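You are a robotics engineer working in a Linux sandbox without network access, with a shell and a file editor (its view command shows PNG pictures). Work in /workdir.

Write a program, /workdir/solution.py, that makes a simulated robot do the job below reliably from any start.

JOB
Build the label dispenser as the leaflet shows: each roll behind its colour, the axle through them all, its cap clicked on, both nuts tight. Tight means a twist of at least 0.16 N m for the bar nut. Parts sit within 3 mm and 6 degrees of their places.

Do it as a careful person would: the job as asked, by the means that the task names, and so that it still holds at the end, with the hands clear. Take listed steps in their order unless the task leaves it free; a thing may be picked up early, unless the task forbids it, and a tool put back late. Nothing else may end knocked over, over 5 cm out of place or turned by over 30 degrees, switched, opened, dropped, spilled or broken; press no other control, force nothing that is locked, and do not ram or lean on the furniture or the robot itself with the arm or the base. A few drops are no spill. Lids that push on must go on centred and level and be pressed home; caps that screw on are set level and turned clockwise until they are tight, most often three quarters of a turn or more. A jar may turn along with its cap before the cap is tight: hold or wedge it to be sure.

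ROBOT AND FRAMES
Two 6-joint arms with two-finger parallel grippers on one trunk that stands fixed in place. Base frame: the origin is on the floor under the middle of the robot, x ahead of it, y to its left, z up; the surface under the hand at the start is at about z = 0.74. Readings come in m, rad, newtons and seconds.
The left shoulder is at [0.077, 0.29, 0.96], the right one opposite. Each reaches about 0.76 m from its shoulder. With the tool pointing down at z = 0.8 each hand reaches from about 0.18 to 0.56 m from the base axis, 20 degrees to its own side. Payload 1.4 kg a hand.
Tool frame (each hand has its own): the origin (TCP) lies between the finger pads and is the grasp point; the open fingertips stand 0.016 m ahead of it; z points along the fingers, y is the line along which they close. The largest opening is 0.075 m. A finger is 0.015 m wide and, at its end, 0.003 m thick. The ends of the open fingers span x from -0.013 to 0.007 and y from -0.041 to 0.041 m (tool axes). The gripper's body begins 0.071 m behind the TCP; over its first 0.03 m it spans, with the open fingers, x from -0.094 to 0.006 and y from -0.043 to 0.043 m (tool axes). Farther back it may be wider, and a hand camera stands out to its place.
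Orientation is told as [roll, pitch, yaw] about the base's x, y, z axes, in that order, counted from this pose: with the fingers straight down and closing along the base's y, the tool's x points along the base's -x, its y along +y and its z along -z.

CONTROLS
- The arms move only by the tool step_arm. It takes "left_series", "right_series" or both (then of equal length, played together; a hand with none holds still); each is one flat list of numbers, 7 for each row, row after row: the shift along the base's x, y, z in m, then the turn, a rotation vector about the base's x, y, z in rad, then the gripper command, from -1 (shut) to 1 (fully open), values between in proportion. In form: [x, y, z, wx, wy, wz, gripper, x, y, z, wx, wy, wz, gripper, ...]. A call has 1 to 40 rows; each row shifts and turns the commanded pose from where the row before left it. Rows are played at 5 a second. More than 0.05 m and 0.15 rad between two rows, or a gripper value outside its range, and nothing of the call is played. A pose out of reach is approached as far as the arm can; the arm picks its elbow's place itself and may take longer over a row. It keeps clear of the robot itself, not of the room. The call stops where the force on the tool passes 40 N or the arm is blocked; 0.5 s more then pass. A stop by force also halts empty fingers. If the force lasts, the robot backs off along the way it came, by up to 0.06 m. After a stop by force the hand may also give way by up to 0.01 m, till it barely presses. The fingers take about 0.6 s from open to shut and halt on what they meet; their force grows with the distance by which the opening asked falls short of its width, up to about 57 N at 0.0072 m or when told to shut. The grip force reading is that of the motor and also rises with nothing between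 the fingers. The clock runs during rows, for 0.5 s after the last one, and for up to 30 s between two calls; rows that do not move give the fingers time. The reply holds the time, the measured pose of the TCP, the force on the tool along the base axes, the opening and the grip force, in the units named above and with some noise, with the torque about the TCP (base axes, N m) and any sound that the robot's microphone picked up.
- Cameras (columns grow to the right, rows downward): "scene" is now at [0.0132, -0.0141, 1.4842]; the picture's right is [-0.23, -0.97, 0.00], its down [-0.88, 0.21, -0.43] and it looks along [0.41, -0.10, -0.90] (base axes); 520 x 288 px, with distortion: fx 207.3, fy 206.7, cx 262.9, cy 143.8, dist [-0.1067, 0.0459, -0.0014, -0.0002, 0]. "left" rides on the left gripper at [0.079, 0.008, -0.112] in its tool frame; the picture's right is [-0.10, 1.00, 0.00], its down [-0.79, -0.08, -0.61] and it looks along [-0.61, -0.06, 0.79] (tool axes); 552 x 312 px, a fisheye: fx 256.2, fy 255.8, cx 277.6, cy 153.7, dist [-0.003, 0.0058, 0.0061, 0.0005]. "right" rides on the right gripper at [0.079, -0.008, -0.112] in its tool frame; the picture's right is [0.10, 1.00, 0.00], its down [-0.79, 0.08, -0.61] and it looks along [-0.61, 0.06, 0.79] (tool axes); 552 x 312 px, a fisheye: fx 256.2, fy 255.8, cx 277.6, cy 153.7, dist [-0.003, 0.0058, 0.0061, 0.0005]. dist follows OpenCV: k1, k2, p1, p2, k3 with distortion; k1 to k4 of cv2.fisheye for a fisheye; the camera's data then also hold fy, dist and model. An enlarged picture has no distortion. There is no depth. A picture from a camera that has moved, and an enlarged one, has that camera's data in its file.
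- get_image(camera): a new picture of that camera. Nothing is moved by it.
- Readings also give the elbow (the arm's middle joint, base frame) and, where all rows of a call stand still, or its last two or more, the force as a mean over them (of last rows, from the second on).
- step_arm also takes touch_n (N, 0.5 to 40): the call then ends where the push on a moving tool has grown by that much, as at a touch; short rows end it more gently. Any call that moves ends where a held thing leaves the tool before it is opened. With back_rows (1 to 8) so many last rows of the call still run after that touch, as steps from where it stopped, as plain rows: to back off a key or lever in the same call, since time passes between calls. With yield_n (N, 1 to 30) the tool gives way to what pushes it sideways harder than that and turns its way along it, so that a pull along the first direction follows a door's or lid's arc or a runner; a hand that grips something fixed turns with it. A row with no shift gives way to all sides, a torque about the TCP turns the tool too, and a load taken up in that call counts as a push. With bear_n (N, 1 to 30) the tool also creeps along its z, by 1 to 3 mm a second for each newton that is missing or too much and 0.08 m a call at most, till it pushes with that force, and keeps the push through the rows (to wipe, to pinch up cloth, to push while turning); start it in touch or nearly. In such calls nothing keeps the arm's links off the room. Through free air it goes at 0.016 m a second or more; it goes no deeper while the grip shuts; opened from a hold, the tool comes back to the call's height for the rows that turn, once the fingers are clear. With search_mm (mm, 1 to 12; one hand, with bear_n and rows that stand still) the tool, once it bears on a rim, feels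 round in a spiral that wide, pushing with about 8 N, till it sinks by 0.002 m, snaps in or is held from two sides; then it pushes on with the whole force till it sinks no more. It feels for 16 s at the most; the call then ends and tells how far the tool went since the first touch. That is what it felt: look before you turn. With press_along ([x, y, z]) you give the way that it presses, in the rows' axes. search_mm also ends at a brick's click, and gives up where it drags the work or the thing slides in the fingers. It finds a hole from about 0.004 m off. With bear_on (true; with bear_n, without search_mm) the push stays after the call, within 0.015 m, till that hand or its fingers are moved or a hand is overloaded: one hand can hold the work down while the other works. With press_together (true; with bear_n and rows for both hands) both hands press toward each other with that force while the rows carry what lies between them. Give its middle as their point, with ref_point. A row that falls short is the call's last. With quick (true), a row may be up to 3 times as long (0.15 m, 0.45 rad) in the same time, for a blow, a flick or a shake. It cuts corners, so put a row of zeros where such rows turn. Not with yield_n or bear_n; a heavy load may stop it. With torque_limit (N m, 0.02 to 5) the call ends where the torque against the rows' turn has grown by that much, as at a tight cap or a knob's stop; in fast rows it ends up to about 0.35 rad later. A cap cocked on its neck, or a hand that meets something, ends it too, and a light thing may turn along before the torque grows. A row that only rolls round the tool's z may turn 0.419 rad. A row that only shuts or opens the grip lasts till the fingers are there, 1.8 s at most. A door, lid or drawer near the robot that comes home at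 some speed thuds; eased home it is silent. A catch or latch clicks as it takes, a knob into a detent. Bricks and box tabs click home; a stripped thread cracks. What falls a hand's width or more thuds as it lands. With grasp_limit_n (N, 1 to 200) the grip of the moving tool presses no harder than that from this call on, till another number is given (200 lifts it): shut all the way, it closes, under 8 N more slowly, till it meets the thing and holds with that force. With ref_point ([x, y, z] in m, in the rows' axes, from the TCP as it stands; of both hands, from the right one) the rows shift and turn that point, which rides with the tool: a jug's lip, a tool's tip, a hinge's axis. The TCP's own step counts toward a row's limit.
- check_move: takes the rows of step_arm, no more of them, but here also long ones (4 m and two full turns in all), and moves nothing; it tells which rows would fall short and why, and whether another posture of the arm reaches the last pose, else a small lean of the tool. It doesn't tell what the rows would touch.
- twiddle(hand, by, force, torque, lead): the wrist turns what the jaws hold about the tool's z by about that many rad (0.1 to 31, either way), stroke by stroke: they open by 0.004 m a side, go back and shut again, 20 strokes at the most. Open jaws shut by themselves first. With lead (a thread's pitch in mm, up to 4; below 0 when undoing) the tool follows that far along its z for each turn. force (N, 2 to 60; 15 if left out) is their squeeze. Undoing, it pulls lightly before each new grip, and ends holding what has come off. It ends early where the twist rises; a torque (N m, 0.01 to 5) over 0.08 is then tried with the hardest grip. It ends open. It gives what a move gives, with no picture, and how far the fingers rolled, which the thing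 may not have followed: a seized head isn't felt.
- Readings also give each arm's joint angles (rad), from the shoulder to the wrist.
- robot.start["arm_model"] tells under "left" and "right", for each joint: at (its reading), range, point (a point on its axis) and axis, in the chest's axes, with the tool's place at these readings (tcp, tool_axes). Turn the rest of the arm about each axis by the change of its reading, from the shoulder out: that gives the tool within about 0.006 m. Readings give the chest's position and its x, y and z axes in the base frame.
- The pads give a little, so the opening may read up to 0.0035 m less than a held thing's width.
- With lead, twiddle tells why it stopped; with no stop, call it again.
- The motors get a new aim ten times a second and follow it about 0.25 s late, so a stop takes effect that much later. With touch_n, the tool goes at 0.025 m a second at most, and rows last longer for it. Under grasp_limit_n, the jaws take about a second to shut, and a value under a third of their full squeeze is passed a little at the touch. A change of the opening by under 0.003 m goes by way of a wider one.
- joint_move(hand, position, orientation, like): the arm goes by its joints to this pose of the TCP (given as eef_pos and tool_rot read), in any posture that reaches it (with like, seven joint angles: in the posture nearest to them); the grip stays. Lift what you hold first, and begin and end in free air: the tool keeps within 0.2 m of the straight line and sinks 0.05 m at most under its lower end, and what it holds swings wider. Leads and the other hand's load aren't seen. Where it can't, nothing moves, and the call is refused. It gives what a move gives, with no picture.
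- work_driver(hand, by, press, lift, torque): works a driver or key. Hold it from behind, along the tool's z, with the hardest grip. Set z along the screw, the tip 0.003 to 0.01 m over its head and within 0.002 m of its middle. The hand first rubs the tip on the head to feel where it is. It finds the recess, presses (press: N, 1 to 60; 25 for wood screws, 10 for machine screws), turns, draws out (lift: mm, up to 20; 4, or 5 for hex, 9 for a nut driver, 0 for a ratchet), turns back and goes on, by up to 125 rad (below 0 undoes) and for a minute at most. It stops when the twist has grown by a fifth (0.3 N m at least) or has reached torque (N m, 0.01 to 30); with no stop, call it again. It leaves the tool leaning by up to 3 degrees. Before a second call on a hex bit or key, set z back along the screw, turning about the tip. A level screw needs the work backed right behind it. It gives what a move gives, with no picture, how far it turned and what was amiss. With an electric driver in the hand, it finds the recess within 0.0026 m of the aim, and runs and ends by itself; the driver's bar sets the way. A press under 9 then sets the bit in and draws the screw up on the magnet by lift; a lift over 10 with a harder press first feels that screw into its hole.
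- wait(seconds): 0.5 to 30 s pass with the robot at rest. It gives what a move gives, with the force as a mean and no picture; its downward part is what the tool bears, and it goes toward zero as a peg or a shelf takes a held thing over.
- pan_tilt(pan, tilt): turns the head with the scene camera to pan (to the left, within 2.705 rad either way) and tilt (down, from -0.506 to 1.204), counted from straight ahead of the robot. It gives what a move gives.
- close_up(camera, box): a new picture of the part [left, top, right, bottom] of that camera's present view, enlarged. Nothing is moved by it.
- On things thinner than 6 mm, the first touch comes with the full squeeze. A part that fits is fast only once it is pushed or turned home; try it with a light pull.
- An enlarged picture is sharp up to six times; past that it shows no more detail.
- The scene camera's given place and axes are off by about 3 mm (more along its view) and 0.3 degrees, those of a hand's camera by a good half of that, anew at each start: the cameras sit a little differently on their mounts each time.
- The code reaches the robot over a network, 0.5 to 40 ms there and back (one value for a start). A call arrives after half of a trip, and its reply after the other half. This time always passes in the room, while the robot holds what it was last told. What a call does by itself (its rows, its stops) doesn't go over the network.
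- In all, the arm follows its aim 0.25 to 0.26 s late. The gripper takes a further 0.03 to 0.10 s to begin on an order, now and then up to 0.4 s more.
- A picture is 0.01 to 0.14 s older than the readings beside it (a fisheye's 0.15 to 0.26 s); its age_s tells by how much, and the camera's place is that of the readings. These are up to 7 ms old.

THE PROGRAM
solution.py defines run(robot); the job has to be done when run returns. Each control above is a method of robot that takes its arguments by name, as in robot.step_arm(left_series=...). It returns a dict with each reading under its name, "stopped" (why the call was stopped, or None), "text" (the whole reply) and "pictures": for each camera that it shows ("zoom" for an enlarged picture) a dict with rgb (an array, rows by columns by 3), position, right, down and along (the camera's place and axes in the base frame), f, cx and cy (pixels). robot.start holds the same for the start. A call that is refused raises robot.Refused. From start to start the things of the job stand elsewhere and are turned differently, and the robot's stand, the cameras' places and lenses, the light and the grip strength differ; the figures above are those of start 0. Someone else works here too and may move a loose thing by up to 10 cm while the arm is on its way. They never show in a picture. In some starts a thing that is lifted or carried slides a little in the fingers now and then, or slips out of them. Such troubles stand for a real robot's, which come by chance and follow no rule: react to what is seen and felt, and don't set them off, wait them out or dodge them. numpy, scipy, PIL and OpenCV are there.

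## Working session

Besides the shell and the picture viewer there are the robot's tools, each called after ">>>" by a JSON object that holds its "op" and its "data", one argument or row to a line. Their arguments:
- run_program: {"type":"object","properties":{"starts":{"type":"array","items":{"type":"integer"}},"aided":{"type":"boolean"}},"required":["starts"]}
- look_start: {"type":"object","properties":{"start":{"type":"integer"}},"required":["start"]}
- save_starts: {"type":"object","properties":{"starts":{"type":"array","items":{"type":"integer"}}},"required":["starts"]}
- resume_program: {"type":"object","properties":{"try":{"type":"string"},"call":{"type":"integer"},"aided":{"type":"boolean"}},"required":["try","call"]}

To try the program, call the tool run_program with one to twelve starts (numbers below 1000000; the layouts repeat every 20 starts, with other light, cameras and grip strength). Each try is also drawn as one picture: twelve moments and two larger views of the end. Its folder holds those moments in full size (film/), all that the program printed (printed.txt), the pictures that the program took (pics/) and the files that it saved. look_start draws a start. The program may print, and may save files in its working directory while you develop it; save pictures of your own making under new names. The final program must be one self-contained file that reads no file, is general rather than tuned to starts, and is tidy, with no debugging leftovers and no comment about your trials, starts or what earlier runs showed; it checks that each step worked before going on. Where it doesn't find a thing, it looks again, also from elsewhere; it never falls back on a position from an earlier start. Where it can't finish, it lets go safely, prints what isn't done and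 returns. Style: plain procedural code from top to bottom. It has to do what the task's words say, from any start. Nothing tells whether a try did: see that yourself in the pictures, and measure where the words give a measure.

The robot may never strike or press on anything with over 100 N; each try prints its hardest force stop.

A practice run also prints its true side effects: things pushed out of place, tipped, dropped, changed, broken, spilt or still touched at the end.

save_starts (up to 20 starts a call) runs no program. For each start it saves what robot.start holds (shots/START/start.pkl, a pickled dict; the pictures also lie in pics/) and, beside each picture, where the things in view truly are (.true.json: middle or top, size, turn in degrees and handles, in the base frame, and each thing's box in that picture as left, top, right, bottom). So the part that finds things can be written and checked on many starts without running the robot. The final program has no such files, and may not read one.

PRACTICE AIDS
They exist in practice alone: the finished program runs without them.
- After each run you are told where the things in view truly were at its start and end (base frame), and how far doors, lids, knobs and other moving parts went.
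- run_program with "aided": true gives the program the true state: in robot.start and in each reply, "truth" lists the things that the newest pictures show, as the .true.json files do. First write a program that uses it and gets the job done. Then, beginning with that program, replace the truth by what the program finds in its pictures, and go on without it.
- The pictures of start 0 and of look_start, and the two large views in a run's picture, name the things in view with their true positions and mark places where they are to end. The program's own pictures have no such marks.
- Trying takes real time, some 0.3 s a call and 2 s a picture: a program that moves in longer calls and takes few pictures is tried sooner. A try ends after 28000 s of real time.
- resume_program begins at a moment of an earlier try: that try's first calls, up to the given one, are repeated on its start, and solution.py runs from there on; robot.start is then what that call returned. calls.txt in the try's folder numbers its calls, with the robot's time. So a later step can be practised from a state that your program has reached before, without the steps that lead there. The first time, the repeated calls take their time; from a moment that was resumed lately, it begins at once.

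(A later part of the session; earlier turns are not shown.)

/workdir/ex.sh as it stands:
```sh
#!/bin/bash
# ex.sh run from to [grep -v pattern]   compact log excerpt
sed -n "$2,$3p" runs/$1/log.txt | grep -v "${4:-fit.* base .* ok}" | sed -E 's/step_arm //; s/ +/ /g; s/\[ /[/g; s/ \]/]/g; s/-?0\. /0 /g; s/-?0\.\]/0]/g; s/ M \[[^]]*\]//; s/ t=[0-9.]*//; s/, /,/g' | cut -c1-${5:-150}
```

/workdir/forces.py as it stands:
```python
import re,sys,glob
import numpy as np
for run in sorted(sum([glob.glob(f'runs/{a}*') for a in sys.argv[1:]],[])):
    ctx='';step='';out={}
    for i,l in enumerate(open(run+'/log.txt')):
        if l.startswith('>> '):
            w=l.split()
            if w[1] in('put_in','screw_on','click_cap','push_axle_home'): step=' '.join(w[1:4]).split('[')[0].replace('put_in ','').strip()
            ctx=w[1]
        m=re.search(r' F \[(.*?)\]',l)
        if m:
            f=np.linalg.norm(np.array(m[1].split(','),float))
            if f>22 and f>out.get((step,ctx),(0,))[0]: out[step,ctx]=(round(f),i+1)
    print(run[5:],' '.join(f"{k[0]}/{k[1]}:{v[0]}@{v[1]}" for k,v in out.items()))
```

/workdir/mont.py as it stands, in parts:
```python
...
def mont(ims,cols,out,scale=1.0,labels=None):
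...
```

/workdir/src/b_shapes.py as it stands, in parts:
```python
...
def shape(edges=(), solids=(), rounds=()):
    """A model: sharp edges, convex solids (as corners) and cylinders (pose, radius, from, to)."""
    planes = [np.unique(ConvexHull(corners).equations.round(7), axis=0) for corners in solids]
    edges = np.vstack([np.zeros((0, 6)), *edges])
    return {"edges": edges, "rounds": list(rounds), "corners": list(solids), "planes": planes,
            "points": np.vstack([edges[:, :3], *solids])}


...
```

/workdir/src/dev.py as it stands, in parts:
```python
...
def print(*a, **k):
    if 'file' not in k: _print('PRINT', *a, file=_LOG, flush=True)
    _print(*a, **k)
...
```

```bash
cd /workdir && cat mont.py | head -20; python - <<'E'
import cv2,glob,numpy as np
fs=sorted(glob.glob('runs/028_start107/pics/*zoom.png'))
fs=[f for f in fs if 226<=int(f.split('/')[-1][:3])<=242]
print([(f[-12:],cv2.imread(f).shape[:2]) for f in fs])
E
```

```text
import sys,cv2,numpy as np,glob
def mont(ims,cols,out,scale=1.0,labels=None):
    ims=[cv2.resize(i,None,fx=scale,fy=scale,interpolation=cv2.INTER_CUBIC if scale>1 else cv2.INTER_AREA) if scale!=1 else i.copy() for i in ims]
    h=max(i.shape[0] for i in ims);w=max(i.shape[1] for i in ims)
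    rows=(len(ims)+cols-1)//cols
    M=np.zeros((rows*h,cols*w,3),np.uint8)
    for k,i in enumerate(ims):
        if labels: cv2.putText(i,str(labels[k]),(3,14),0,0.5,(0,255,255),1,cv2.LINE_AA)
        M[k//cols*h:k//cols*h+i.shape[0],k%cols*w:k%cols*w+i.shape[1]]=i
    cv2.imwrite(out,M)
if __name__=='__main__':
    # mont.py run cols scale idx...
    run=glob.glob(f'/workdir/runs/{sys.argv[1]}_*')[0]
    fs=sorted(glob.glob(run+'/pics/*.png'),key=lambda f:(int(f.split('/')[-1].split('_')[0]),f))
    sel=[]
    for a in sys.argv[4:]:
        if ':' in a:
            p=[int(x) if x else None for x in a.split(':')]; sel+=fs[slice(*p)]
        else: sel.append(fs[int(a)])
    mont([cv2.imread(f) for f in sel],int(sys.argv[2]),'/workdir/tmp/m.png',float(sys.argv[3]),[f"{fs.index(f)} {f.split('/')[-1]}" for f in sel])
[('226_zoom.png', (552, 552)), ('228_zoom.png', (552, 552)), ('233_zoom.png', (552, 552)), ('236_zoom.png', (552, 552)), ('237_zoom.png', (552, 552)), ('240_zoom.png', (552, 552))]
```

```bash
cd /workdir && python - <<'E'
import cv2,glob,numpy as np
from mont import mont
fs=sorted(glob.glob('runs/028_start107/pics/*zoom.png'),key=lambda f:int(f.split('/')[-1].split('_')[0]))
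fs=[f for f in fs if 233<=int(f.split('/')[-1].split('_')[0])<=252]
print([f[-12:] for f in fs])
mont([cv2.imread(f) for f in fs[:6]],3,'tmp/m.png',0.9,[f[-12:] for f in fs[:6]])
E
```

```text
['233_zoom.png', '236_zoom.png', '237_zoom.png', '240_zoom.png', '243_zoom.png', '245_zoom.png', '250_zoom.png', '251_zoom.png', '252_zoom.png']
```

View /workdir/tmp/m.png

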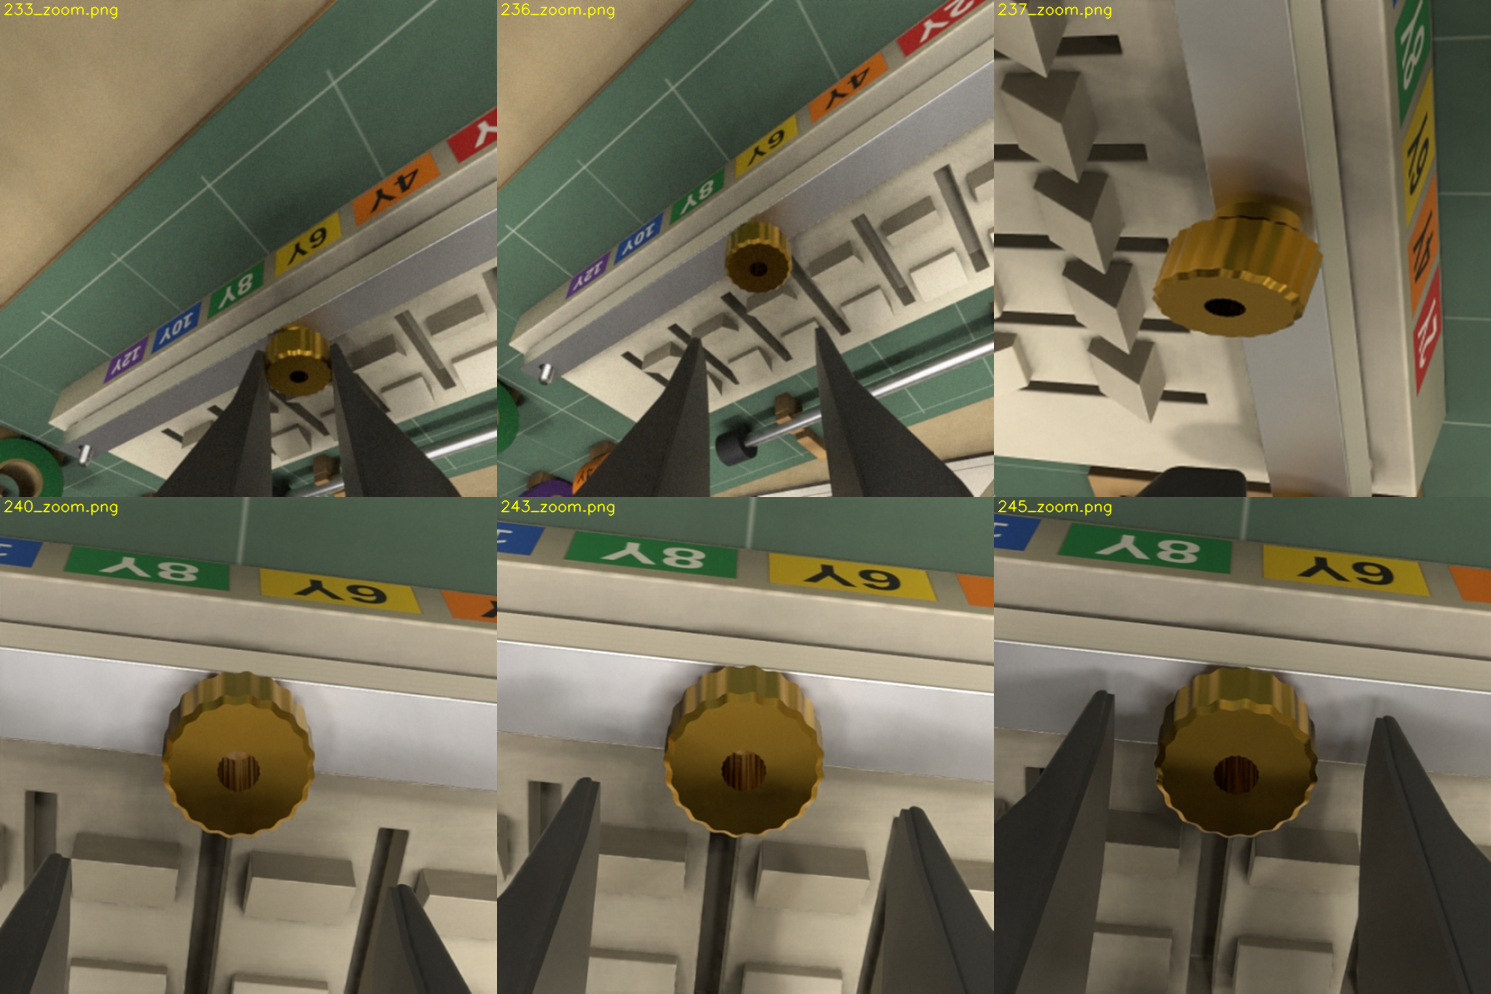

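```bash
cd /workdir && python - <<'E'
import cv2,glob,numpy as np
from mont import mont
fs=sorted(glob.glob('runs/028_start107/pics/*zoom.png'),key=lambda f:int(f.split('/')[-1].split('_')[0]))
fs=[f for f in fs if 250<=int(f.split('/')[-1].split('_')[0])<=290 and cv2.imread(f).shape[0]==cv2.imread(f).shape[1]]
print([f[-12:] for f in fs])
mont([cv2.imread(f) for f in fs[:6]],3,'tmp/m.png',0.9,[f[-12:] for f in fs[:6]])
E
```

```text
['264_zoom.png', '267_zoom.png', '269_zoom.png', '272_zoom.png', '275_zoom.png', '279_zoom.png', '281_zoom.png', '283_zoom.png']
```

View /workdir/tmp/m.png

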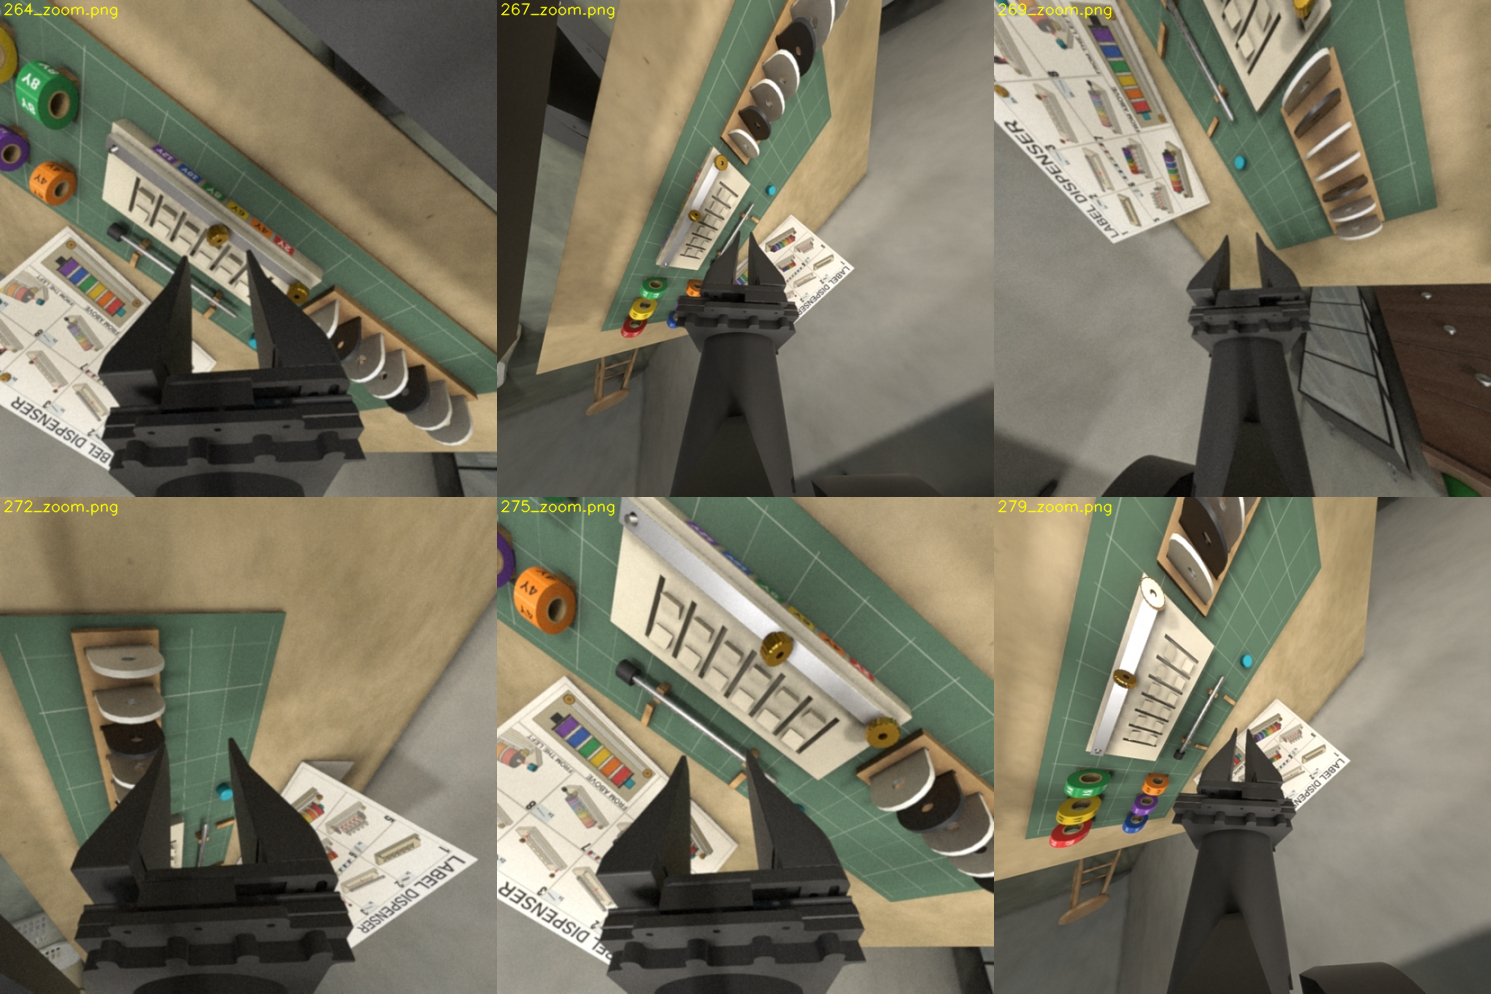

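```bash
cd /workdir
grep -n "PRINT Try" runs/028_start10[358]/log.txt | cut -c1-140; ./ex.sh 028_start103 1440 1490 "XXXX" 150
```

```text
runs/028_start103/log.txt:208:PRINT Trying again: the nut 1 slipped out of the left hand.
runs/028_start103/log.txt:1487:PRINT Trying again: the roll 4 does not sit right.
runs/028_start105/log.txt:932:PRINT Trying again: the divider 1 does not sit right.
runs/028_start108/log.txt:1033:PRINT Trying again: the divider 5 needs another grip.
runs/028_start108/log.txt:1863:PRINT Trying again: the roll 5 does not sit right.
runs/028_start108/log.txt:2020:PRINT Trying again: the axle is not seen between the fingers.
#764 right n=3 d=[-0.02 0.04 -3.05 0 0 0] p [0.3289,-0.0202,0.8096] F [0.0,-0.2,3.2] gap 0.0528 
 feel_along -> False
>> steer right . . 0.0009
 fit540 base ['r'] ok 1 39 0.637 moved [0.5 -0.3 -0.2 0 0 0]
 fit541 roll 4 ['r'] FAIL 0.58 50 0.587 moved [0 0 0 0 0 0]
 fit542 roll 4 ['r','l'] ok 0.515 103 2.89 moved [0 0.1 0.2 -2.9 0 0]
 fit543 roll 4 ['r','l'] ok 0.583 108 1.31 moved [0 -1.2 0.9 -5.6 -0.1 0]
 fit544 roll 4 ['r','l'] ok 0.515 103 1.43 moved [0 4.7 2.4 -7.5 -0.3 0]
 at [1.29 -0.34 0.79 -2.99 0.17 -0.35]
#767 right n=4 d=[-1.27 0.04 0.06 2.99 -0.16 0.35] p [0.3284,-0.0213,0.8091] F [2.8,2.1,4.7] gap 0.0528 
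 fit545 base ['r'] ok 1 38 0.232 moved [0.1 0.1 0.1 0 0 0]
 fit546 roll 4 ['r'] FAIL 0.487 39 0.325 moved [0 0 0 0 0 0]
 fit547 roll 4 ['r','l'] ok 0.515 68 1.49 moved [0 -0.5 0.2 0.7 0 0]
 fit548 roll 4 ['r','l'] ok 0.554 74 0.797 moved [0 0.4 -0.2 4.2 0 0]
 fit549 roll 4 ['r','l'] ok 0.493 71 0.477 moved [0 0.7 -0.3 5. 0.1 0]
 at [0.39 -1.98 1. 0.25 -0.26 -0.19]
#770 right n=2 d=[-0.35 2.01 0.23 -0.25 0.26 0.19] p [0.3277,-0.0204,0.8088] F [-0.5,-0.3,4.2] gap 0.0528 
 fit550 base ['r'] ok 1 38 1.36 moved [-0.6 0.3 -0.2 0 0 0.1]
 fit551 roll 4 ['r'] ok 0.697 33 0.337 moved [0 0 0 0.2 0 0]
 at [0.26 -1.78 0.86 0.52 -0.25 -0.15]
#772 right n=2 d=[-0.22 1.83 0.4 -0.52 0.25 0.15] p [0.3273,-0.0192,0.809] F [-2.8,-4.3,3.8] gap 0.0528 
 fit552 base ['r'] ok 1 36 1.15 moved [-0.8 0.6 0.1 0 0 0.2]
 fit553 roll 4 ['r'] FAIL 0.578 45 0.288 moved [0 0 0 0 0 0]
 fit554 roll 4 ['r','l'] ok 0.656 90 1.43 moved [0 0.2 -0.2 1.7 -0.1 0]
 fit555 roll 4 ['r','l'] ok 0.644 90 0.832 moved [0 0.2 -0.2 1.7 -0.1 0]
 fit556 roll 4 ['r','l'] ok 0.667 90 0.681 moved [0 0.3 -0.2 1.7 -0.1 0]
 at [0.31 -0.53 0.55 1.66 0.07 -0.05]
#775 right n=3 d=[-0.31 0.69 0.83 -1.66 -0.07 0.05] p [0.327,-0.0156,0.8094] F [-3.0,-2.7,1.1] gap 0.0528 
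 fit557 base ['r'] ok 1 35 0.387 moved [-0.1 0.4 0.1 0 0 0.1]
 fit558 roll 4 ['r'] FAIL 0.647 51 1.11 moved [0 0 0 0 0 0]
 fit559 roll 4 ['r','l'] ok 0.683 82 1.45 moved [0 0.1 -0.1 0.7 0 0]
 fit560 roll 4 ['r','l'] ok 0.487 115 1.15 moved [0 -0.8 3.1 -2.9 0.3 0]
 fit561 roll 4 ['r','l'] ok 0.552 96 1.89 moved [0 -3.4 1.7 6.8 -0.2 0]
 at [0.1 3.05 0.48 1.36 0.03 0.51]
 steer -> 2.92
 fit562 base ['r'] ok 1 36 0.19 moved [0 0 0 0 0 0]
 fit563 roll 4 ['r'] FAIL 0.592 49 0.216 moved [0 0 0 0 0 0]
 fit564 roll 4 ['r','l'] ok 0.659 82 0.715 moved [0 0 0 0 0 0]
 fit565 roll 4 ['r','l'] ok 0.667 81 0.647 moved [0 0 0 0 0 0]
 fit566 roll 4 ['r','l'] ok 0.659 82 0.706 moved [0 0 0 0 0 0]
 at [0.12 3.09 0.49 1.42 0.07 0.52]
>> leave right
#780 right n=2 d=[0 0 0 0 0 0] p [0.3272,-0.0157,0.8096] F [-1.5,-1.0,0.0] gap 0.0647 
#781 right n=5 d=[0 0 55.12 0 0 0] p [0.3265,-0.0155,0.8628] F [-0.1,0.4,-2.6] gap 0.0647 
 fit567 base ['r'] ok 0.992 130 0.793 moved [0.2 0.4 0.9 0.1 0 0]
 fit568 roll 4 ['r','l'] ok 0.894 85 1 moved [0.1 0.4 -0.2 -1.4 0 -0.1]
 sits roll 4 False [0.24 3.45 0.27 0.05 0.07 0.43]
PRINT Trying again: the roll 4 does not sit right.
>> withdraw
>> put_in roll 4 [0 -17.5 30 0 0 0] .
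 sits roll 4 False [0.24 3.45 0.27 0.05 0.07 0.43]
```

```bash
cd /workdir && ./ex.sh 028_start105 890 933 "XXXX" 150; echo -----; ./ex.sh 028_start108 1022 1040 "XXXX" 150; echo ...; ./ex.sh 028_start108 1835 1864 "fit.* base" 150
```

```text
 fit347 divider 1 ['r'] ok 0.811 143 0.421 moved [-0.4 -0.2 -0.1 0 0 0.1]
#465 right n=2 d=[0.91 1.8 -2.19 0.05 -0.1 0.41] p [0.3565,0.1332,0.8145] F [-1.1,-1.8,1.2] gap 0.0216 
 fit348 divider 1 ['r'] ok 0.809 141 0.972 moved [-0.3 0.8 -0.3 0 -0.1 0]
 steer -> 0.42
#467 right n=2 d=[0 0 0 0 0 0] {'grasp_limit_n': 200} p [0.357,0.133,0.8147] F [-2.5,-5.2,-0.6] gap 0.0043 
#468 right n=8 d=[0 0 93.21 0 0 0] p [0.3581,0.1325,0.908] F [2.5,3.4,0.5] gap 0.0043 
>> place right [0 -68. 30 0 0 0]
#469 right n=12 d=[23.77 -251.12 -3.14 -0.35 0.09 0.35] p [0.3803,-0.119,0.9023] F [3.2,3.0,-0.2] gap 0.0043 
>> watch left
#470 left n=13 d=[30.54 -301.66 -3.29 -13.76 -43.36 -78.57] p [0.2832,0.182,0.9664] F [-1.0,0.3,0.8] gap 0.0748 
 fit349 base ['l'] ok 0.906 288 0.784 moved [-0.8 -0.5 0.2 0 0 -0.2]
 fit350 base ['r'] ok 1 173 0.406 moved [0.5 0.5 0.4 0 -0.1 0]
 fit351 divider 1 ['r','l'] ok 0.802 237 1.46 moved [1.9 0 -1.7 -0.1 0.4 0.2]
 at [-0.62 -1.27 84.68 -0.58 0.71 0.25]
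#474 right n=5 d=[0.33 1.3 -64.23 0.55 -0.66 -0.27] p [0.3808,-0.1172,0.8394] F [-0.6,0.1,1.7] gap 0.0043 
>> steer right . . 0.0008 3
 fit352 base ['r'] ok 0.947 171 0.545 moved [0.1 -0.2 -0.3 0 0 -0.1]
 fit353 divider 1 ['r'] ok 0.76 104 0.368 moved [0 0 0 0 0 0]
 at [0.39 0.51 22.59 0.04 0.04 0.37]
#476 right n=3 d=[-0.41 -0.49 -5.59 -0.03 -0.04 -0.37] p [0.3808,-0.1171,0.8327] F [0.3,0.0,2.1] gap 0.0043 
 fit354 base ['r'] ok 0.949 177 0.244 moved [0.1 0 0 0 0 0]
 fit355 divider 1 ['r'] ok 0.745 106 0.39 moved [-0.1 0 0 0 0 0]
 at [0.03 0.59 16.27 0.33 -0.25 0.12]
 steer -> 0.49
>> feel_along right . 0.022269308723201535
#478 right n=3 d=[0 0.02 -4. 0 0 0] p [0.38,-0.1176,0.8294] F [-0.4,-1.1,1.1] gap 0.0043 
#479 right n=3 d=[0 0.02 -4. 0 0 0] p [0.38,-0.1172,0.8259] F [0.4,0.8,2.5] gap 0.0043 
#480 right n=3 d=[0 0.02 -4. 0 0 0] p [0.3799,-0.1172,0.8225] F [-0.1,-0.7,0.2] gap 0.0043 
#481 right n=3 d=[0 0.02 -4. 0 0 0] p [0.3802,-0.1174,0.8187] F [-1.6,-1.2,1.4] gap 0.0043 
#482 right n=3 d=[0 0.02 -4. 0 0 0] p [0.3804,-0.1179,0.8167] F [-3.5,-2.0,9.4] gap 0.0043 
#483 right n=2 d=[0 -0.01 2.14 0 0 0] p [0.3805,-0.1178,0.8172] F [-2.6,-2.2,5.5] gap 0.0043 
 feel_along -> True
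 fit356 base ['r'] ok 0.915 213 0.813 moved [0.2 -0.2 -0.5 0 0 0]
 fit357 divider 1 ['r'] ok 0.738 65 0.274 moved [0 0 0 0 0 0]
 at [-0.3 0.33 1.06 0.18 -0.11 0.09]
>> leave right
#485 right n=2 d=[0 0 0 0 0 0] p [0.3809,-0.1179,0.8177] F [0.3,0.0,-0.6] gap 0.0165 
#486 right n=4 d=[0 0 43.48 0 0 0] p [0.3811,-0.1169,0.8578] F [0.3,-0.6,-2.4] gap 0.0165 
 fit358 base ['r'] ok 0.908 207 0.5 moved [0.2 0.7 0.6 0.1 -0.1 0.1]
 fit359 divider 1 ['r','l'] ok 0.673 196 2.79 moved [-0.8 2.6 1.3 2.8 0.4 -0.4]
 fit360 divider 1 ['r','l'] ok 0.655 194 1.43 moved [-0.9 2.6 1.3 2.9 0.3 -0.4]
 sits divider 1 False [-1.15 2.91 2.36 2.96 0.26 -0.36]
PRINT Trying again: the divider 1 does not sit right.
>> withdraw
-----
 fit410 base ['r'] ok 0.91 189 0.731 moved [0.4 0.2 0.7 0.1 -0.1 0]
 fit411 divider 2 ['r','l'] ok 0.834 205 1.63 moved [1.1 -0.2 -2.5 -0.1 -0.1 0]
 sits divider 2 True [-0.28 -0.34 0.15 -0.12 0.04 0.3]
SNAP s8 call 523 wall 891 cpu 69
>> put_in divider 5 [0 34. 30 0 0 0] .
 sits divider 5 False [-24.54 334.7 -5.47 -0.32 0.02 -0.24]
>> plan_route divider 5 [0 34. 30 0 0 0] . . . 0.0
 plan left 1.31 False from [358.08 214.94 810.76 -0.36 -34.35 -0.07] to [383. -119.82 816.23 0.02 -34.38 0.06] 0.3
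>> take divider 5 .
#524 left n=12 d=[0.22 112.87 -105.94 -4.09 14.75 83.54] p [0.3566,0.2073,0.8763] F [-1.0,-0.3,0.6] gap 0.0209 
 fit412 divider 5 ['l'] ok 0.95 121 1.53 moved [-1.9 1.2 1.2 0.4 0 0.5]
PRINT Trying again: the divider 5 needs another grip.
>> withdraw
>> put_in divider 5 [0 34. 30 0 0 0] .
 sits divider 5 False [-25.53 334.42 -3.84 -0.15 -0.11 0.09]
>> plan_route divider 5 [0 34. 30 0 0 0] . . . 0.0
 plan left 0.7 True from [357.23 214.59 812.21 -0.12 -23.03 0.17] to [383.05 -85.85 816.05 0.01 -22.92 0.05] 0.9
>> take divider 5 .
#526 left n=3 d=[2.08 2.36 -3.87 0.37 11.39 0.89] p [0.3596,0.2108,0.8717] F [-2.9,1.0,-1.5] gap 0.0209 
...
 fit658 roll 5 ['r','l'] ok 0.732 82 1.05 moved [0 0.1 -0.3 -6.3 -0.1 0]
 fit659 roll 5 ['r','l'] ok 0.594 138 2.12 moved [-0.3 -18.8 2.9 -1. 0 0]
 at [0.01 -2.84 1.04 -7.24 0.18 -0.21]
#937 right n=8 d=[-0.05 2.09 0.94 7.24 -0.19 0.21] p [0.3804,-0.1992,0.8061] F [1.5,-0.3,9.1] gap 0.0528 
 fit661 roll 5 ['r'] FAIL 0.295 61 0.68 moved [0 0 0 0 0 0]
 fit662 roll 5 ['r','l'] ok 0.477 111 4.66 moved [0 -1. 1. 2.7 0 0]
 fit663 roll 5 ['r','l'] ok 0.753 73 1.68 moved [0 1.4 -1. 13.2 -0.2 0]
 fit664 roll 5 ['r','l'] ok 0.74 73 0.747 moved [0 1.4 -1. 13.3 -0.2 0]
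 at [0.07 -2.81 0.73 12.16 -0.44 0.01]
#940 right n=12 d=[-0.01 4.22 -0.63 -12.16 0.45 -0.01] p [0.3799,-0.1908,0.8045] F [-2.6,-1.5,2.0] gap 0.0528 
 fit666 roll 5 ['r'] ok 0.781 32 2.88 moved [0 -1.3 0.4 -2.6 0.7 0]
 at [0.15 3.87 0.54 -0.84 0.6 0.01]
#942 right n=2 d=[-0.22 -3.95 0.76 0.84 -0.6 -0.01] p [0.3805,-0.1931,0.8046] F [3.0,0.9,3.6] gap 0.0528 
 fit668 roll 5 ['r'] ok 0.812 32 0.414 moved [0 0 0 0 0 0]
 at [-0.15 2.41 0.19 -0.03 0.13 0.07]
 steer -> 2.41
 fit670 roll 5 ['r'] ok 0.727 33 0.414 moved [0 0 0 0 0 0]
 at [-0.16 2.48 0.14 -0.06 0.14 0.11]
>> leave right
#945 right n=2 d=[0 0 0 0 0 0] p [0.3799,-0.1938,0.8044] F [2.4,1.8,1.0] gap 0.0648 
#946 right n=5 d=[0 0 55.72 0 0 0] p [0.3792,-0.1941,0.8578] F [1.1,0.0,-1.3] gap 0.0648 
 fit672 roll 5 ['r','l'] ok 0.84 81 1.44 moved [0.1 0.4 0.1 -0.9 0 -0.6]
 sits roll 5 False [-0.11 3.04 0.11 -0.94 0.14 -0.51]
PRINT Trying again: the roll 5 does not sit right.
>> withdraw
```

```bash
cd /workdir && ./ex.sh 028_start108 1965 2050 "XXXX" 150
```

```text
 fit704 base ['l'] ok 0.952 42 0.436 moved [0.1 -0.1 0.1 0 0 0]
 fit705 axle ['r','l'] ok 0.859 205 1.23 moved [0.2 0.3 -0.8 -0.2 0.4 0]
#1000 right n=3 d=[-0.22 6.29 -4.25 -0.16 -0.21 0.03] p [0.3803,-0.4079,0.8028] F [2.2,-1.5,-1.4] gap 0.0093 
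 fit706 base ['r'] FAIL moved [0 0 0 0 0 0]
 fit707 base ['l'] ok 0.946 37 0.308 moved [0 0 0 0 0 0]
 fit708 axle ['r','l'] ok 0.912 193 1.72 moved [0.2 -0.5 -0.6 -0.1 0 0]
#1003 right n=2 d=[1.91 2.27 1.67 -0.04 -0.04 -0.18] p [0.3821,-0.4053,0.8038] F [1.7,-2.5,-2.4] gap 0.0093 
 fit709 base ['r'] FAIL moved [0 0 0 0 0 0]
 fit710 base ['l'] ok 0.974 38 0.337 moved [0.1 0.1 0 0 0 0]
 fit711 axle ['r','l'] ok 0.888 196 0.8 moved [0.1 -0.2 -0.3 0 -0.1 0]
 steer -> 0.43
#1006 left n=22 d=[1.74 725.85 25.3 43.57 25.55 -3.91] p [0.2415,0.496,0.9701] F [-3.3,-2.7,-1.8] gap 0.0749 
>> feed_axle -0.096
#1007 right n=2 d=[0.63 0.02 0.77 -0.13 0 -0.29] p [0.3827,-0.4051,0.8047] F [2.6,-1.8,-2.5] gap 0.0093 
>> feel_along right . 0.034 0.007 0.007
#1008 right n=4 d=[-0.04 7. -0.13 0 0 0] p [0.3824,-0.3979,0.8054] F [1.2,-2.0,-2.4] gap 0.0093 
#1009 right n=4 d=[-0.04 7. -0.13 0 0 0] p [0.3829,-0.3914,0.8054] F [1.9,-2.6,-2.2] gap 0.0093 
#1010 right n=4 d=[-0.04 7. -0.13 0 0 0] p [0.3826,-0.3845,0.8054] F [3.0,-1.9,-2.5] gap 0.0093 
#1011 right n=4 d=[-0.04 7. -0.13 0 0 0] p [0.3828,-0.3774,0.8057] F [1.8,-2.4,-2.6] gap 0.0093 
#1012 right n=4 d=[-0.04 7. -0.13 0 0 0] p [0.3823,-0.37,0.8056] F [2.3,-1.2,-3.5] gap 0.0093 
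 feel_along -> False
 fit712 base ['r'] ok 0.967 30 1.61 moved [0.6 1.6 1.8 0.2 -0.1 0]
 fit713 axle ['r','s'] ok 0.854 130 1.23 moved [-0.2 -0.2 0.5 0.1 0.1 0]
#1015 right n=2 d=[-0.23 0.03 -1.44 -0.27 0 -0.17] p [0.3826,-0.3699,0.8045] F [2.7,-2.2,-2.2] gap 0.0093 
>> feel_along right . 0.034 0.007 0.007
#1016 right n=4 d=[-0.06 7. -0.13 0 0 0] p [0.3821,-0.3632,0.8041] F [2.6,-2.7,-2.4] gap 0.0093 
#1017 right n=4 d=[-0.06 7. -0.13 0 0 0] p [0.3822,-0.3563,0.8041] F [2.6,-3.0,-2.4] gap 0.0093 
#1018 right n=4 d=[-0.06 7. -0.13 0 0 0] p [0.3819,-0.3495,0.8035] F [2.5,-3.4,-3.2] gap 0.0093 
#1019 right n=4 d=[-0.06 7. -0.13 0 0 0] p [0.3822,-0.3424,0.8041] F [2.7,-2.9,-2.7] gap 0.0093 
#1020 right n=4 d=[-0.06 7. -0.13 0 0 0] p [0.3819,-0.3357,0.804] F [2.4,-2.1,-2.9] gap 0.0093 
 feel_along -> False
 fit714 base ['r'] ok 0.983 58 1.05 moved [0.2 0.4 1.1 0.1 -0.1 0]
 fit715 axle ['r','s'] ok 0.862 109 0.939 moved [-0.1 -0.2 0.3 0.1 0 0]
#1023 right n=2 d=[-0.03 0 -0.46 0.02 0 -0.03] p [0.3819,-0.3357,0.804] F [2.6,-1.8,-2.4] gap 0.0093 
>> feel_along right . 0.034 0.007 0.007
#1024 right n=4 d=[-0.06 7. -0.12 0 0 0] p [0.3815,-0.3287,0.8036] F [2.4,-1.9,-2.9] gap 0.0093 
#1025 right n=4 d=[-0.06 7. -0.12 0 0 0] p [0.3821,-0.3219,0.8035] F [2.6,-2.0,-2.3] gap 0.0093 
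#1026 right n=4 d=[-0.06 7. -0.12 0 0 0] p [0.3822,-0.3148,0.8037] F [2.2,-2.6,-2.6] gap 0.0093 
#1027 right n=4 d=[-0.06 7. -0.12 0 0 0] p [0.3813,-0.308,0.8037] F [3.0,-2.2,-2.8] gap 0.0093 
#1028 right n=4 d=[-0.06 7. -0.12 0 0 0] p [0.382,-0.3015,0.8038] F [1.4,-0.9,-2.6] gap 0.0093 
 feel_along -> False
 fit716 base ['r'] ok 0.958 48 0.875 moved [0.3 0.8 0.7 0.1 -0.1 0.1]
 fit717 axle ['r','s'] ok 0.919 62 0.654 moved [-0.1 0.1 0.4 0 0 0]
#1031 right n=2 d=[-0.2 -0.01 -0.93 0.09 0 0.09] p [0.3822,-0.3013,0.8036] F [1.3,-1.8,-1.0] gap 0.0093 
>> feel_along right . 0.031403126889284205 0.007 0.007
#1032 right n=4 d=[-0.06 7. -0.1 0 0 0] p [0.3814,-0.2939,0.8026] F [2.4,-1.7,-1.8] gap 0.0093 
#1033 right n=4 d=[-0.06 7. -0.1 0 0 0] p [0.3814,-0.2873,0.8024] F [0.3,-1.3,-1.4] gap 0.0093 
#1034 right n=4 d=[-0.06 7. -0.1 0 0 0] p [0.3819,-0.2809,0.803] F [1.4,-1.6,-1.1] gap 0.0093 
#1035 right n=4 d=[-0.06 7. -0.1 0 0 0] p [0.3809,-0.2741,0.8029] F [3.8,-2.5,-2.9] gap 0.0093 
#1036 right n=4 d=[-0.06 6.18 -0.09 0 0 0] p [0.3811,-0.2674,0.8029] F [2.6,-1.5,-2.6] gap 0.0093 
 feel_along -> False
 fit718 base ['r'] ok 0.933 30 0.616 moved [0.2 0.4 0.5 0 -0.1 0]
 fit719 axle ['r','s'] FAIL moved [0 0 0 0 0 0]
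 fit720 axle ['r','s'] FAIL moved [0 0 0 0 0 0]
 fit721 axle ['r','s'] FAIL moved [0 0 0 0 0 0]
PRINT Trying again: the axle is not seen between the fingers.
>> withdraw
#1039 right n=2 d=[0 0 0 0 0 0] p [0.3811,-0.2672,0.8029] F [2.7,-1.8,-2.4] gap 0.0213 
#1040 right n=5 d=[0 0 59.61 0 0 0] p [0.3844,-0.2674,0.8621] F [0.0,-0.7,-1.8] gap 0.0213 
>> push_axle_home
>> plan_route axle [0 -92.69 30 0 0 0] . . . 0.08869451605763747
 plan right 0.39 False from [382.81 -358.59 810.64 0 0 -90.07] to [382.81 -358.59 810.64 0 0 -90.07] 0.4
>> take axle .
#1041 right n=4 d=[-2.07 -83.9 -1.62 -14.21 16.11 -1.16] p [0.3828,-0.3506,0.8637] F [1.6,-0.1,0.6] gap 0.0403 
 fit722 axle ['r'] ok 0.87 108 2.01 moved [-0.1 -2.9 -1.5 0.8 0.1 -0.1]
#1043 right n=3 d=[-0.74 -2.28 -25.74 0.6 0.14 0.22] p [0.3817,-0.3533,0.8377] F [-1.0,0.7,1.1] gap 0.0403 
>> steer right . . 0.003
 fit723 axle ['r'] ok 0.877 106 0.968 moved [-0.5 -0.8 -0.6 0.2 0.1 -0.1]
 steer -> 1.22
#1045 right n=5 d=[-0.5 -1.11 -30.89 0.27 -0.18 -0.12] p [0.3807,-0.3539,0.8066] F [-0.6,0.1,1.3] gap 0.0403 
>> steer right . . 0.0015 2
 fit724 axle ['r'] ok 0.936 110 0.432 moved [-0.3 -0.4 0 0.1 0 0]
 steer -> 0.99
#1047 right n=2 d=[0 0 0 0 0 0] {'grasp_limit_n': 200} p [0.3806,-0.3541,0.8064] F [-1.6,0.9,1.4] gap 0.0228 
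 fit725 base ['r'] ok 1 35 0.716 moved [0 -0.8 -0.3 -0.1 0 -0.1]
 fit726 axle ['r','s'] ok 0.845 193 0.949 moved [-0.1 0.6 0 0 0 0]
>> feed_axle -0.0035000000000000174
#1050 right n=3 d=[0.63 0.18 3.08 -1.14 0 0.2] p [0.3815,-0.3531,0.8081] F [2.8,-1.3,-2.4] gap 0.0228 
>> feel_along right . 0.034 0.007 0.007
#1051 right n=4 d=[-0.06 7. -0.06 0 0 0] p [0.3818,-0.3468,0.8087] F [3.5,-1.3,-1.9] gap 0.0228 
#1052 right n=4 d=[-0.06 7. -0.06 0 0 0] p [0.3819,-0.3406,0.8086] F [3.1,-1.9,-1.9] gap 0.0228 
#1053 right n=4 d=[-0.06 7. -0.06 0 0 0] p [0.3814,-0.3334,0.8085] F [1.4,-0.7,-1.4] gap 0.0228 
#1054 right n=4 d=[-0.06 7. -0.06 0 0 0] p [0.3818,-0.3274,0.8087] F [4.1,-2.4,-1.7] gap 0.0228 
#1055 right n=4 d=[-0.06 7. -0.06 0 0 0] p [0.3818,-0.3203,0.8082] F [3.5,-2.6,0.4] gap 0.0228 
#1056 right n=3 d=[-0.03 3.21 -0.03 0 0 0] p [0.3816,-0.3162,0.8083] F [2.6,-1.0,-1.8] gap 0.0228 
 feel_along -> False
```

```bash
cd /workdir && cat rolls.py; for r in 027 028; do for d in runs/${r}_*; do echo -n "${d:5}: "; grep "sits roll" $d/log.txt | awk '{gsub(/[\[\]]/," "); if ($6<5 && $6>-5 && $5<5 && $5>-5) printf "%s:%.1f ", $3, $6}'; echo; done; done; cat off.py; python forces.py 028 | cut -c1-220
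```

```text
import re,sys,glob
for run in sorted(sum([glob.glob(f'runs/{a}*') for a in sys.argv[1:]],[])):
    name='';out={};L=open(run+'/log.txt').read().split('\n')
    for i,l in enumerate(L):
        if l.startswith('>> put_in'): name=' '.join(l.split()[2:5]).split('[')[0].strip()
        if l.startswith('>> push_axle'): name=''
        m=re.match(r'>> feel_along \w+ \. (\S+)',l)
        if m and name.startswith('roll') and float(m[1])>0.03:
            j=next(k for k in range(i,len(L)) if 'feel_along ->' in L[k])
            at=next(x for x in L[j:] if x.startswith('      at')).replace('[',' ').split()
            out.setdefault(name,[]).append(f"{float(at[2]):+.0f}@{float(at[3]):.0f}" if 'True' in L[j] else 'ok')
    print(run[5:],{k:' '.join(v) for k,v in out.items() if v!=['ok']})
027_start64: 4:-0.7 2:-0.3 3:-0.4 6:0.7 1:-0.7 5:0.3 
027_start70: 4:0.7 2:0.1 3:-1.2 6:-3.6 6:-3.6 6:-0.2 1:0.7 5:-0.2 
027_start74: 4:-0.3 2:0.6 3:-0.1 6:1.0 1:0.3 5:0.2 
027_start75: 4:-0.3 2:-0.7 3:-0.3 6:-0.5 1:0.1 5:-0.6 
027_start76: 4:0.9 2:0.1 3:-0.7 6:-0.4 1:-0.3 5:-0.6 
027_start77: 
027_start78: 4:1.6 2:1.1 3:-0.1 6:-0.3 1:0.1 5:0.9 
027_start79: 4:-0.3 2:0.5 3:0.5 6:-0.4 1:-0.2 5:0.3 
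027_start80: 4:-0.4 2:-0.1 3:-1.3 6:0.1 1:-0.1 5:0.2 
027_start81: 4:-0.8 2:-0.4 3:0.3 6:-0.1 1:-1.1 5:-0.2 
027_start87: 4:-0.9 2:0.6 3:0.2 6:0.0 1:0.0 5:-0.2 
027_start92: 4:-0.6 2:-0.2 3:-0.9 6:0.0 1:0.6 5:-1.9 
028_start100: 4:-0.7 2:-0.8 3:-1.0 6:-0.4 1:1.1 5:0.1 
028_start102: 4:-0.4 2:-0.9 3:0.0 6:-0.5 1:-0.9 5:0.7 
028_start103: 4:3.5 4:3.5 4:0.1 2:-1.4 3:0.6 6:1.2 1:-0.1 5:-0.1 
028_start104: 4:-0.1 2:-1.0 3:0.6 6:0.5 1:-0.8 5:0.0 
028_start105: 4:-0.9 2:-0.4 3:-0.4 6:-0.7 1:-1.1 5:0.5 
028_start106: 4:-0.5 2:-0.5 3:-0.7 6:-0.1 1:-1.0 5:-0.7 
028_start107: 
028_start108: 4:0.2 2:-0.3 3:-1.2 6:1.0 1:0.4 5:3.0 5:3.0 5:-0.3 
028_start109: 4:0.1 2:-0.9 3:1.0 6:-1.0 1:0.7 5:1.1 
028_start116: 4:-0.2 2:0.3 3:-0.8 6:-0.8 1:-0.2 5:0.1 
028_start117: 4:0.6 2:-1.5 3:-0.1 6:-1.5 1:0.9 5:-0.7 
028_start119: 4:0.1 2:-0.0 3:-0.3 6:-0.8 1:0.4 5:-0.0 
# offline harness: load library + snapshot + tiles
import pickle,glob,sys,time,os
import numpy as np
for p in sorted(glob.glob('/workdir/src/[a-z]_*.py')): exec(open(p).read())
from mont import mont
np.set_printoptions(precision=2,suppress=True,linewidth=200)
def log(*a): print(*a)
def mm(v):
    v=np.asarray(v,float); return np.r_[v[:3]*1e3,np.degrees(v[3:])].round(2)
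def pm(T): return mm(difference(T,pose()))
def load(run,tag):
    a=pickle.load(open(f'/workdir/runs/{run}/snap_{tag}.pkl','rb'))
    for t,v in zip((ROBOT,ARMS,FRAMES,BELIEF),a): t.clear(); t.update(v)
def asview(v): return prepare(v['camera'].split()[0],dict(rgb=v['rgb'],f=v['f'],cx=v['centre'][0],cy=v['centre'][1]))

_load=load
def load(run,tag):
    _load(run,tag)
    for a in ARMS.values():
        if 'shoulder' not in a: a['shoulder']=new_states(np.zeros(6))
    for e in FRAMES.values(): e['grips used']=[]
def put_arm(h,goal):
    r,ang,room=reading_for(h,goal); ARMS[h].update(read=r,angles=ang)
def tiles_of(run):
    import json
    out=[]
    for f in sorted(glob.glob(f'/workdir/runs/{run}/pics/*_zoom.png'),key=lambda f:int(f.split('/')[-1].split('_')[0])):
        j=json.load(open(f[:-4]+'.json'))
        if j['position'][2]<1.3: break
        out.append(dict(rgb=cv2.imread(f)[...,::-1].copy(),f=j['f'],cx=j['cx'],cy=j['cy']))
    return out
def draw(view,name,im=None,up=1):
    poses=all_poses(BELIEF['mean'])
    px,n,_=expected_edges(view,name,poses)
    o=fine_edges(view,px,n,2) if len(px) else []
    if im is None: im=cv2.resize(np.ascontiguousarray(view['rgb'][...,::-1]),None,fx=up,fy=up,interpolation=cv2.INTER_CUBIC)
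    for (u,v),d in zip(px,o): cv2.circle(im,(int((u+.5)*up*16-8),int((v+.5)*up*16-8)),16,(0,255,0) if abs(d)<1 else (0,0,255),-1,cv2.LINE_AA,4)
    return im,px
028_start100 
028_start102 
028_start103 
028_start104 
028_start105 
028_start106 
028_start107 screw_on nut 2/steer:24@405
028_start108 
028_start109 
028_start116 
028_start117 screw_on nut 2/feel_along:23@519 divider 1/feel_along:23@939
028_start119 
```

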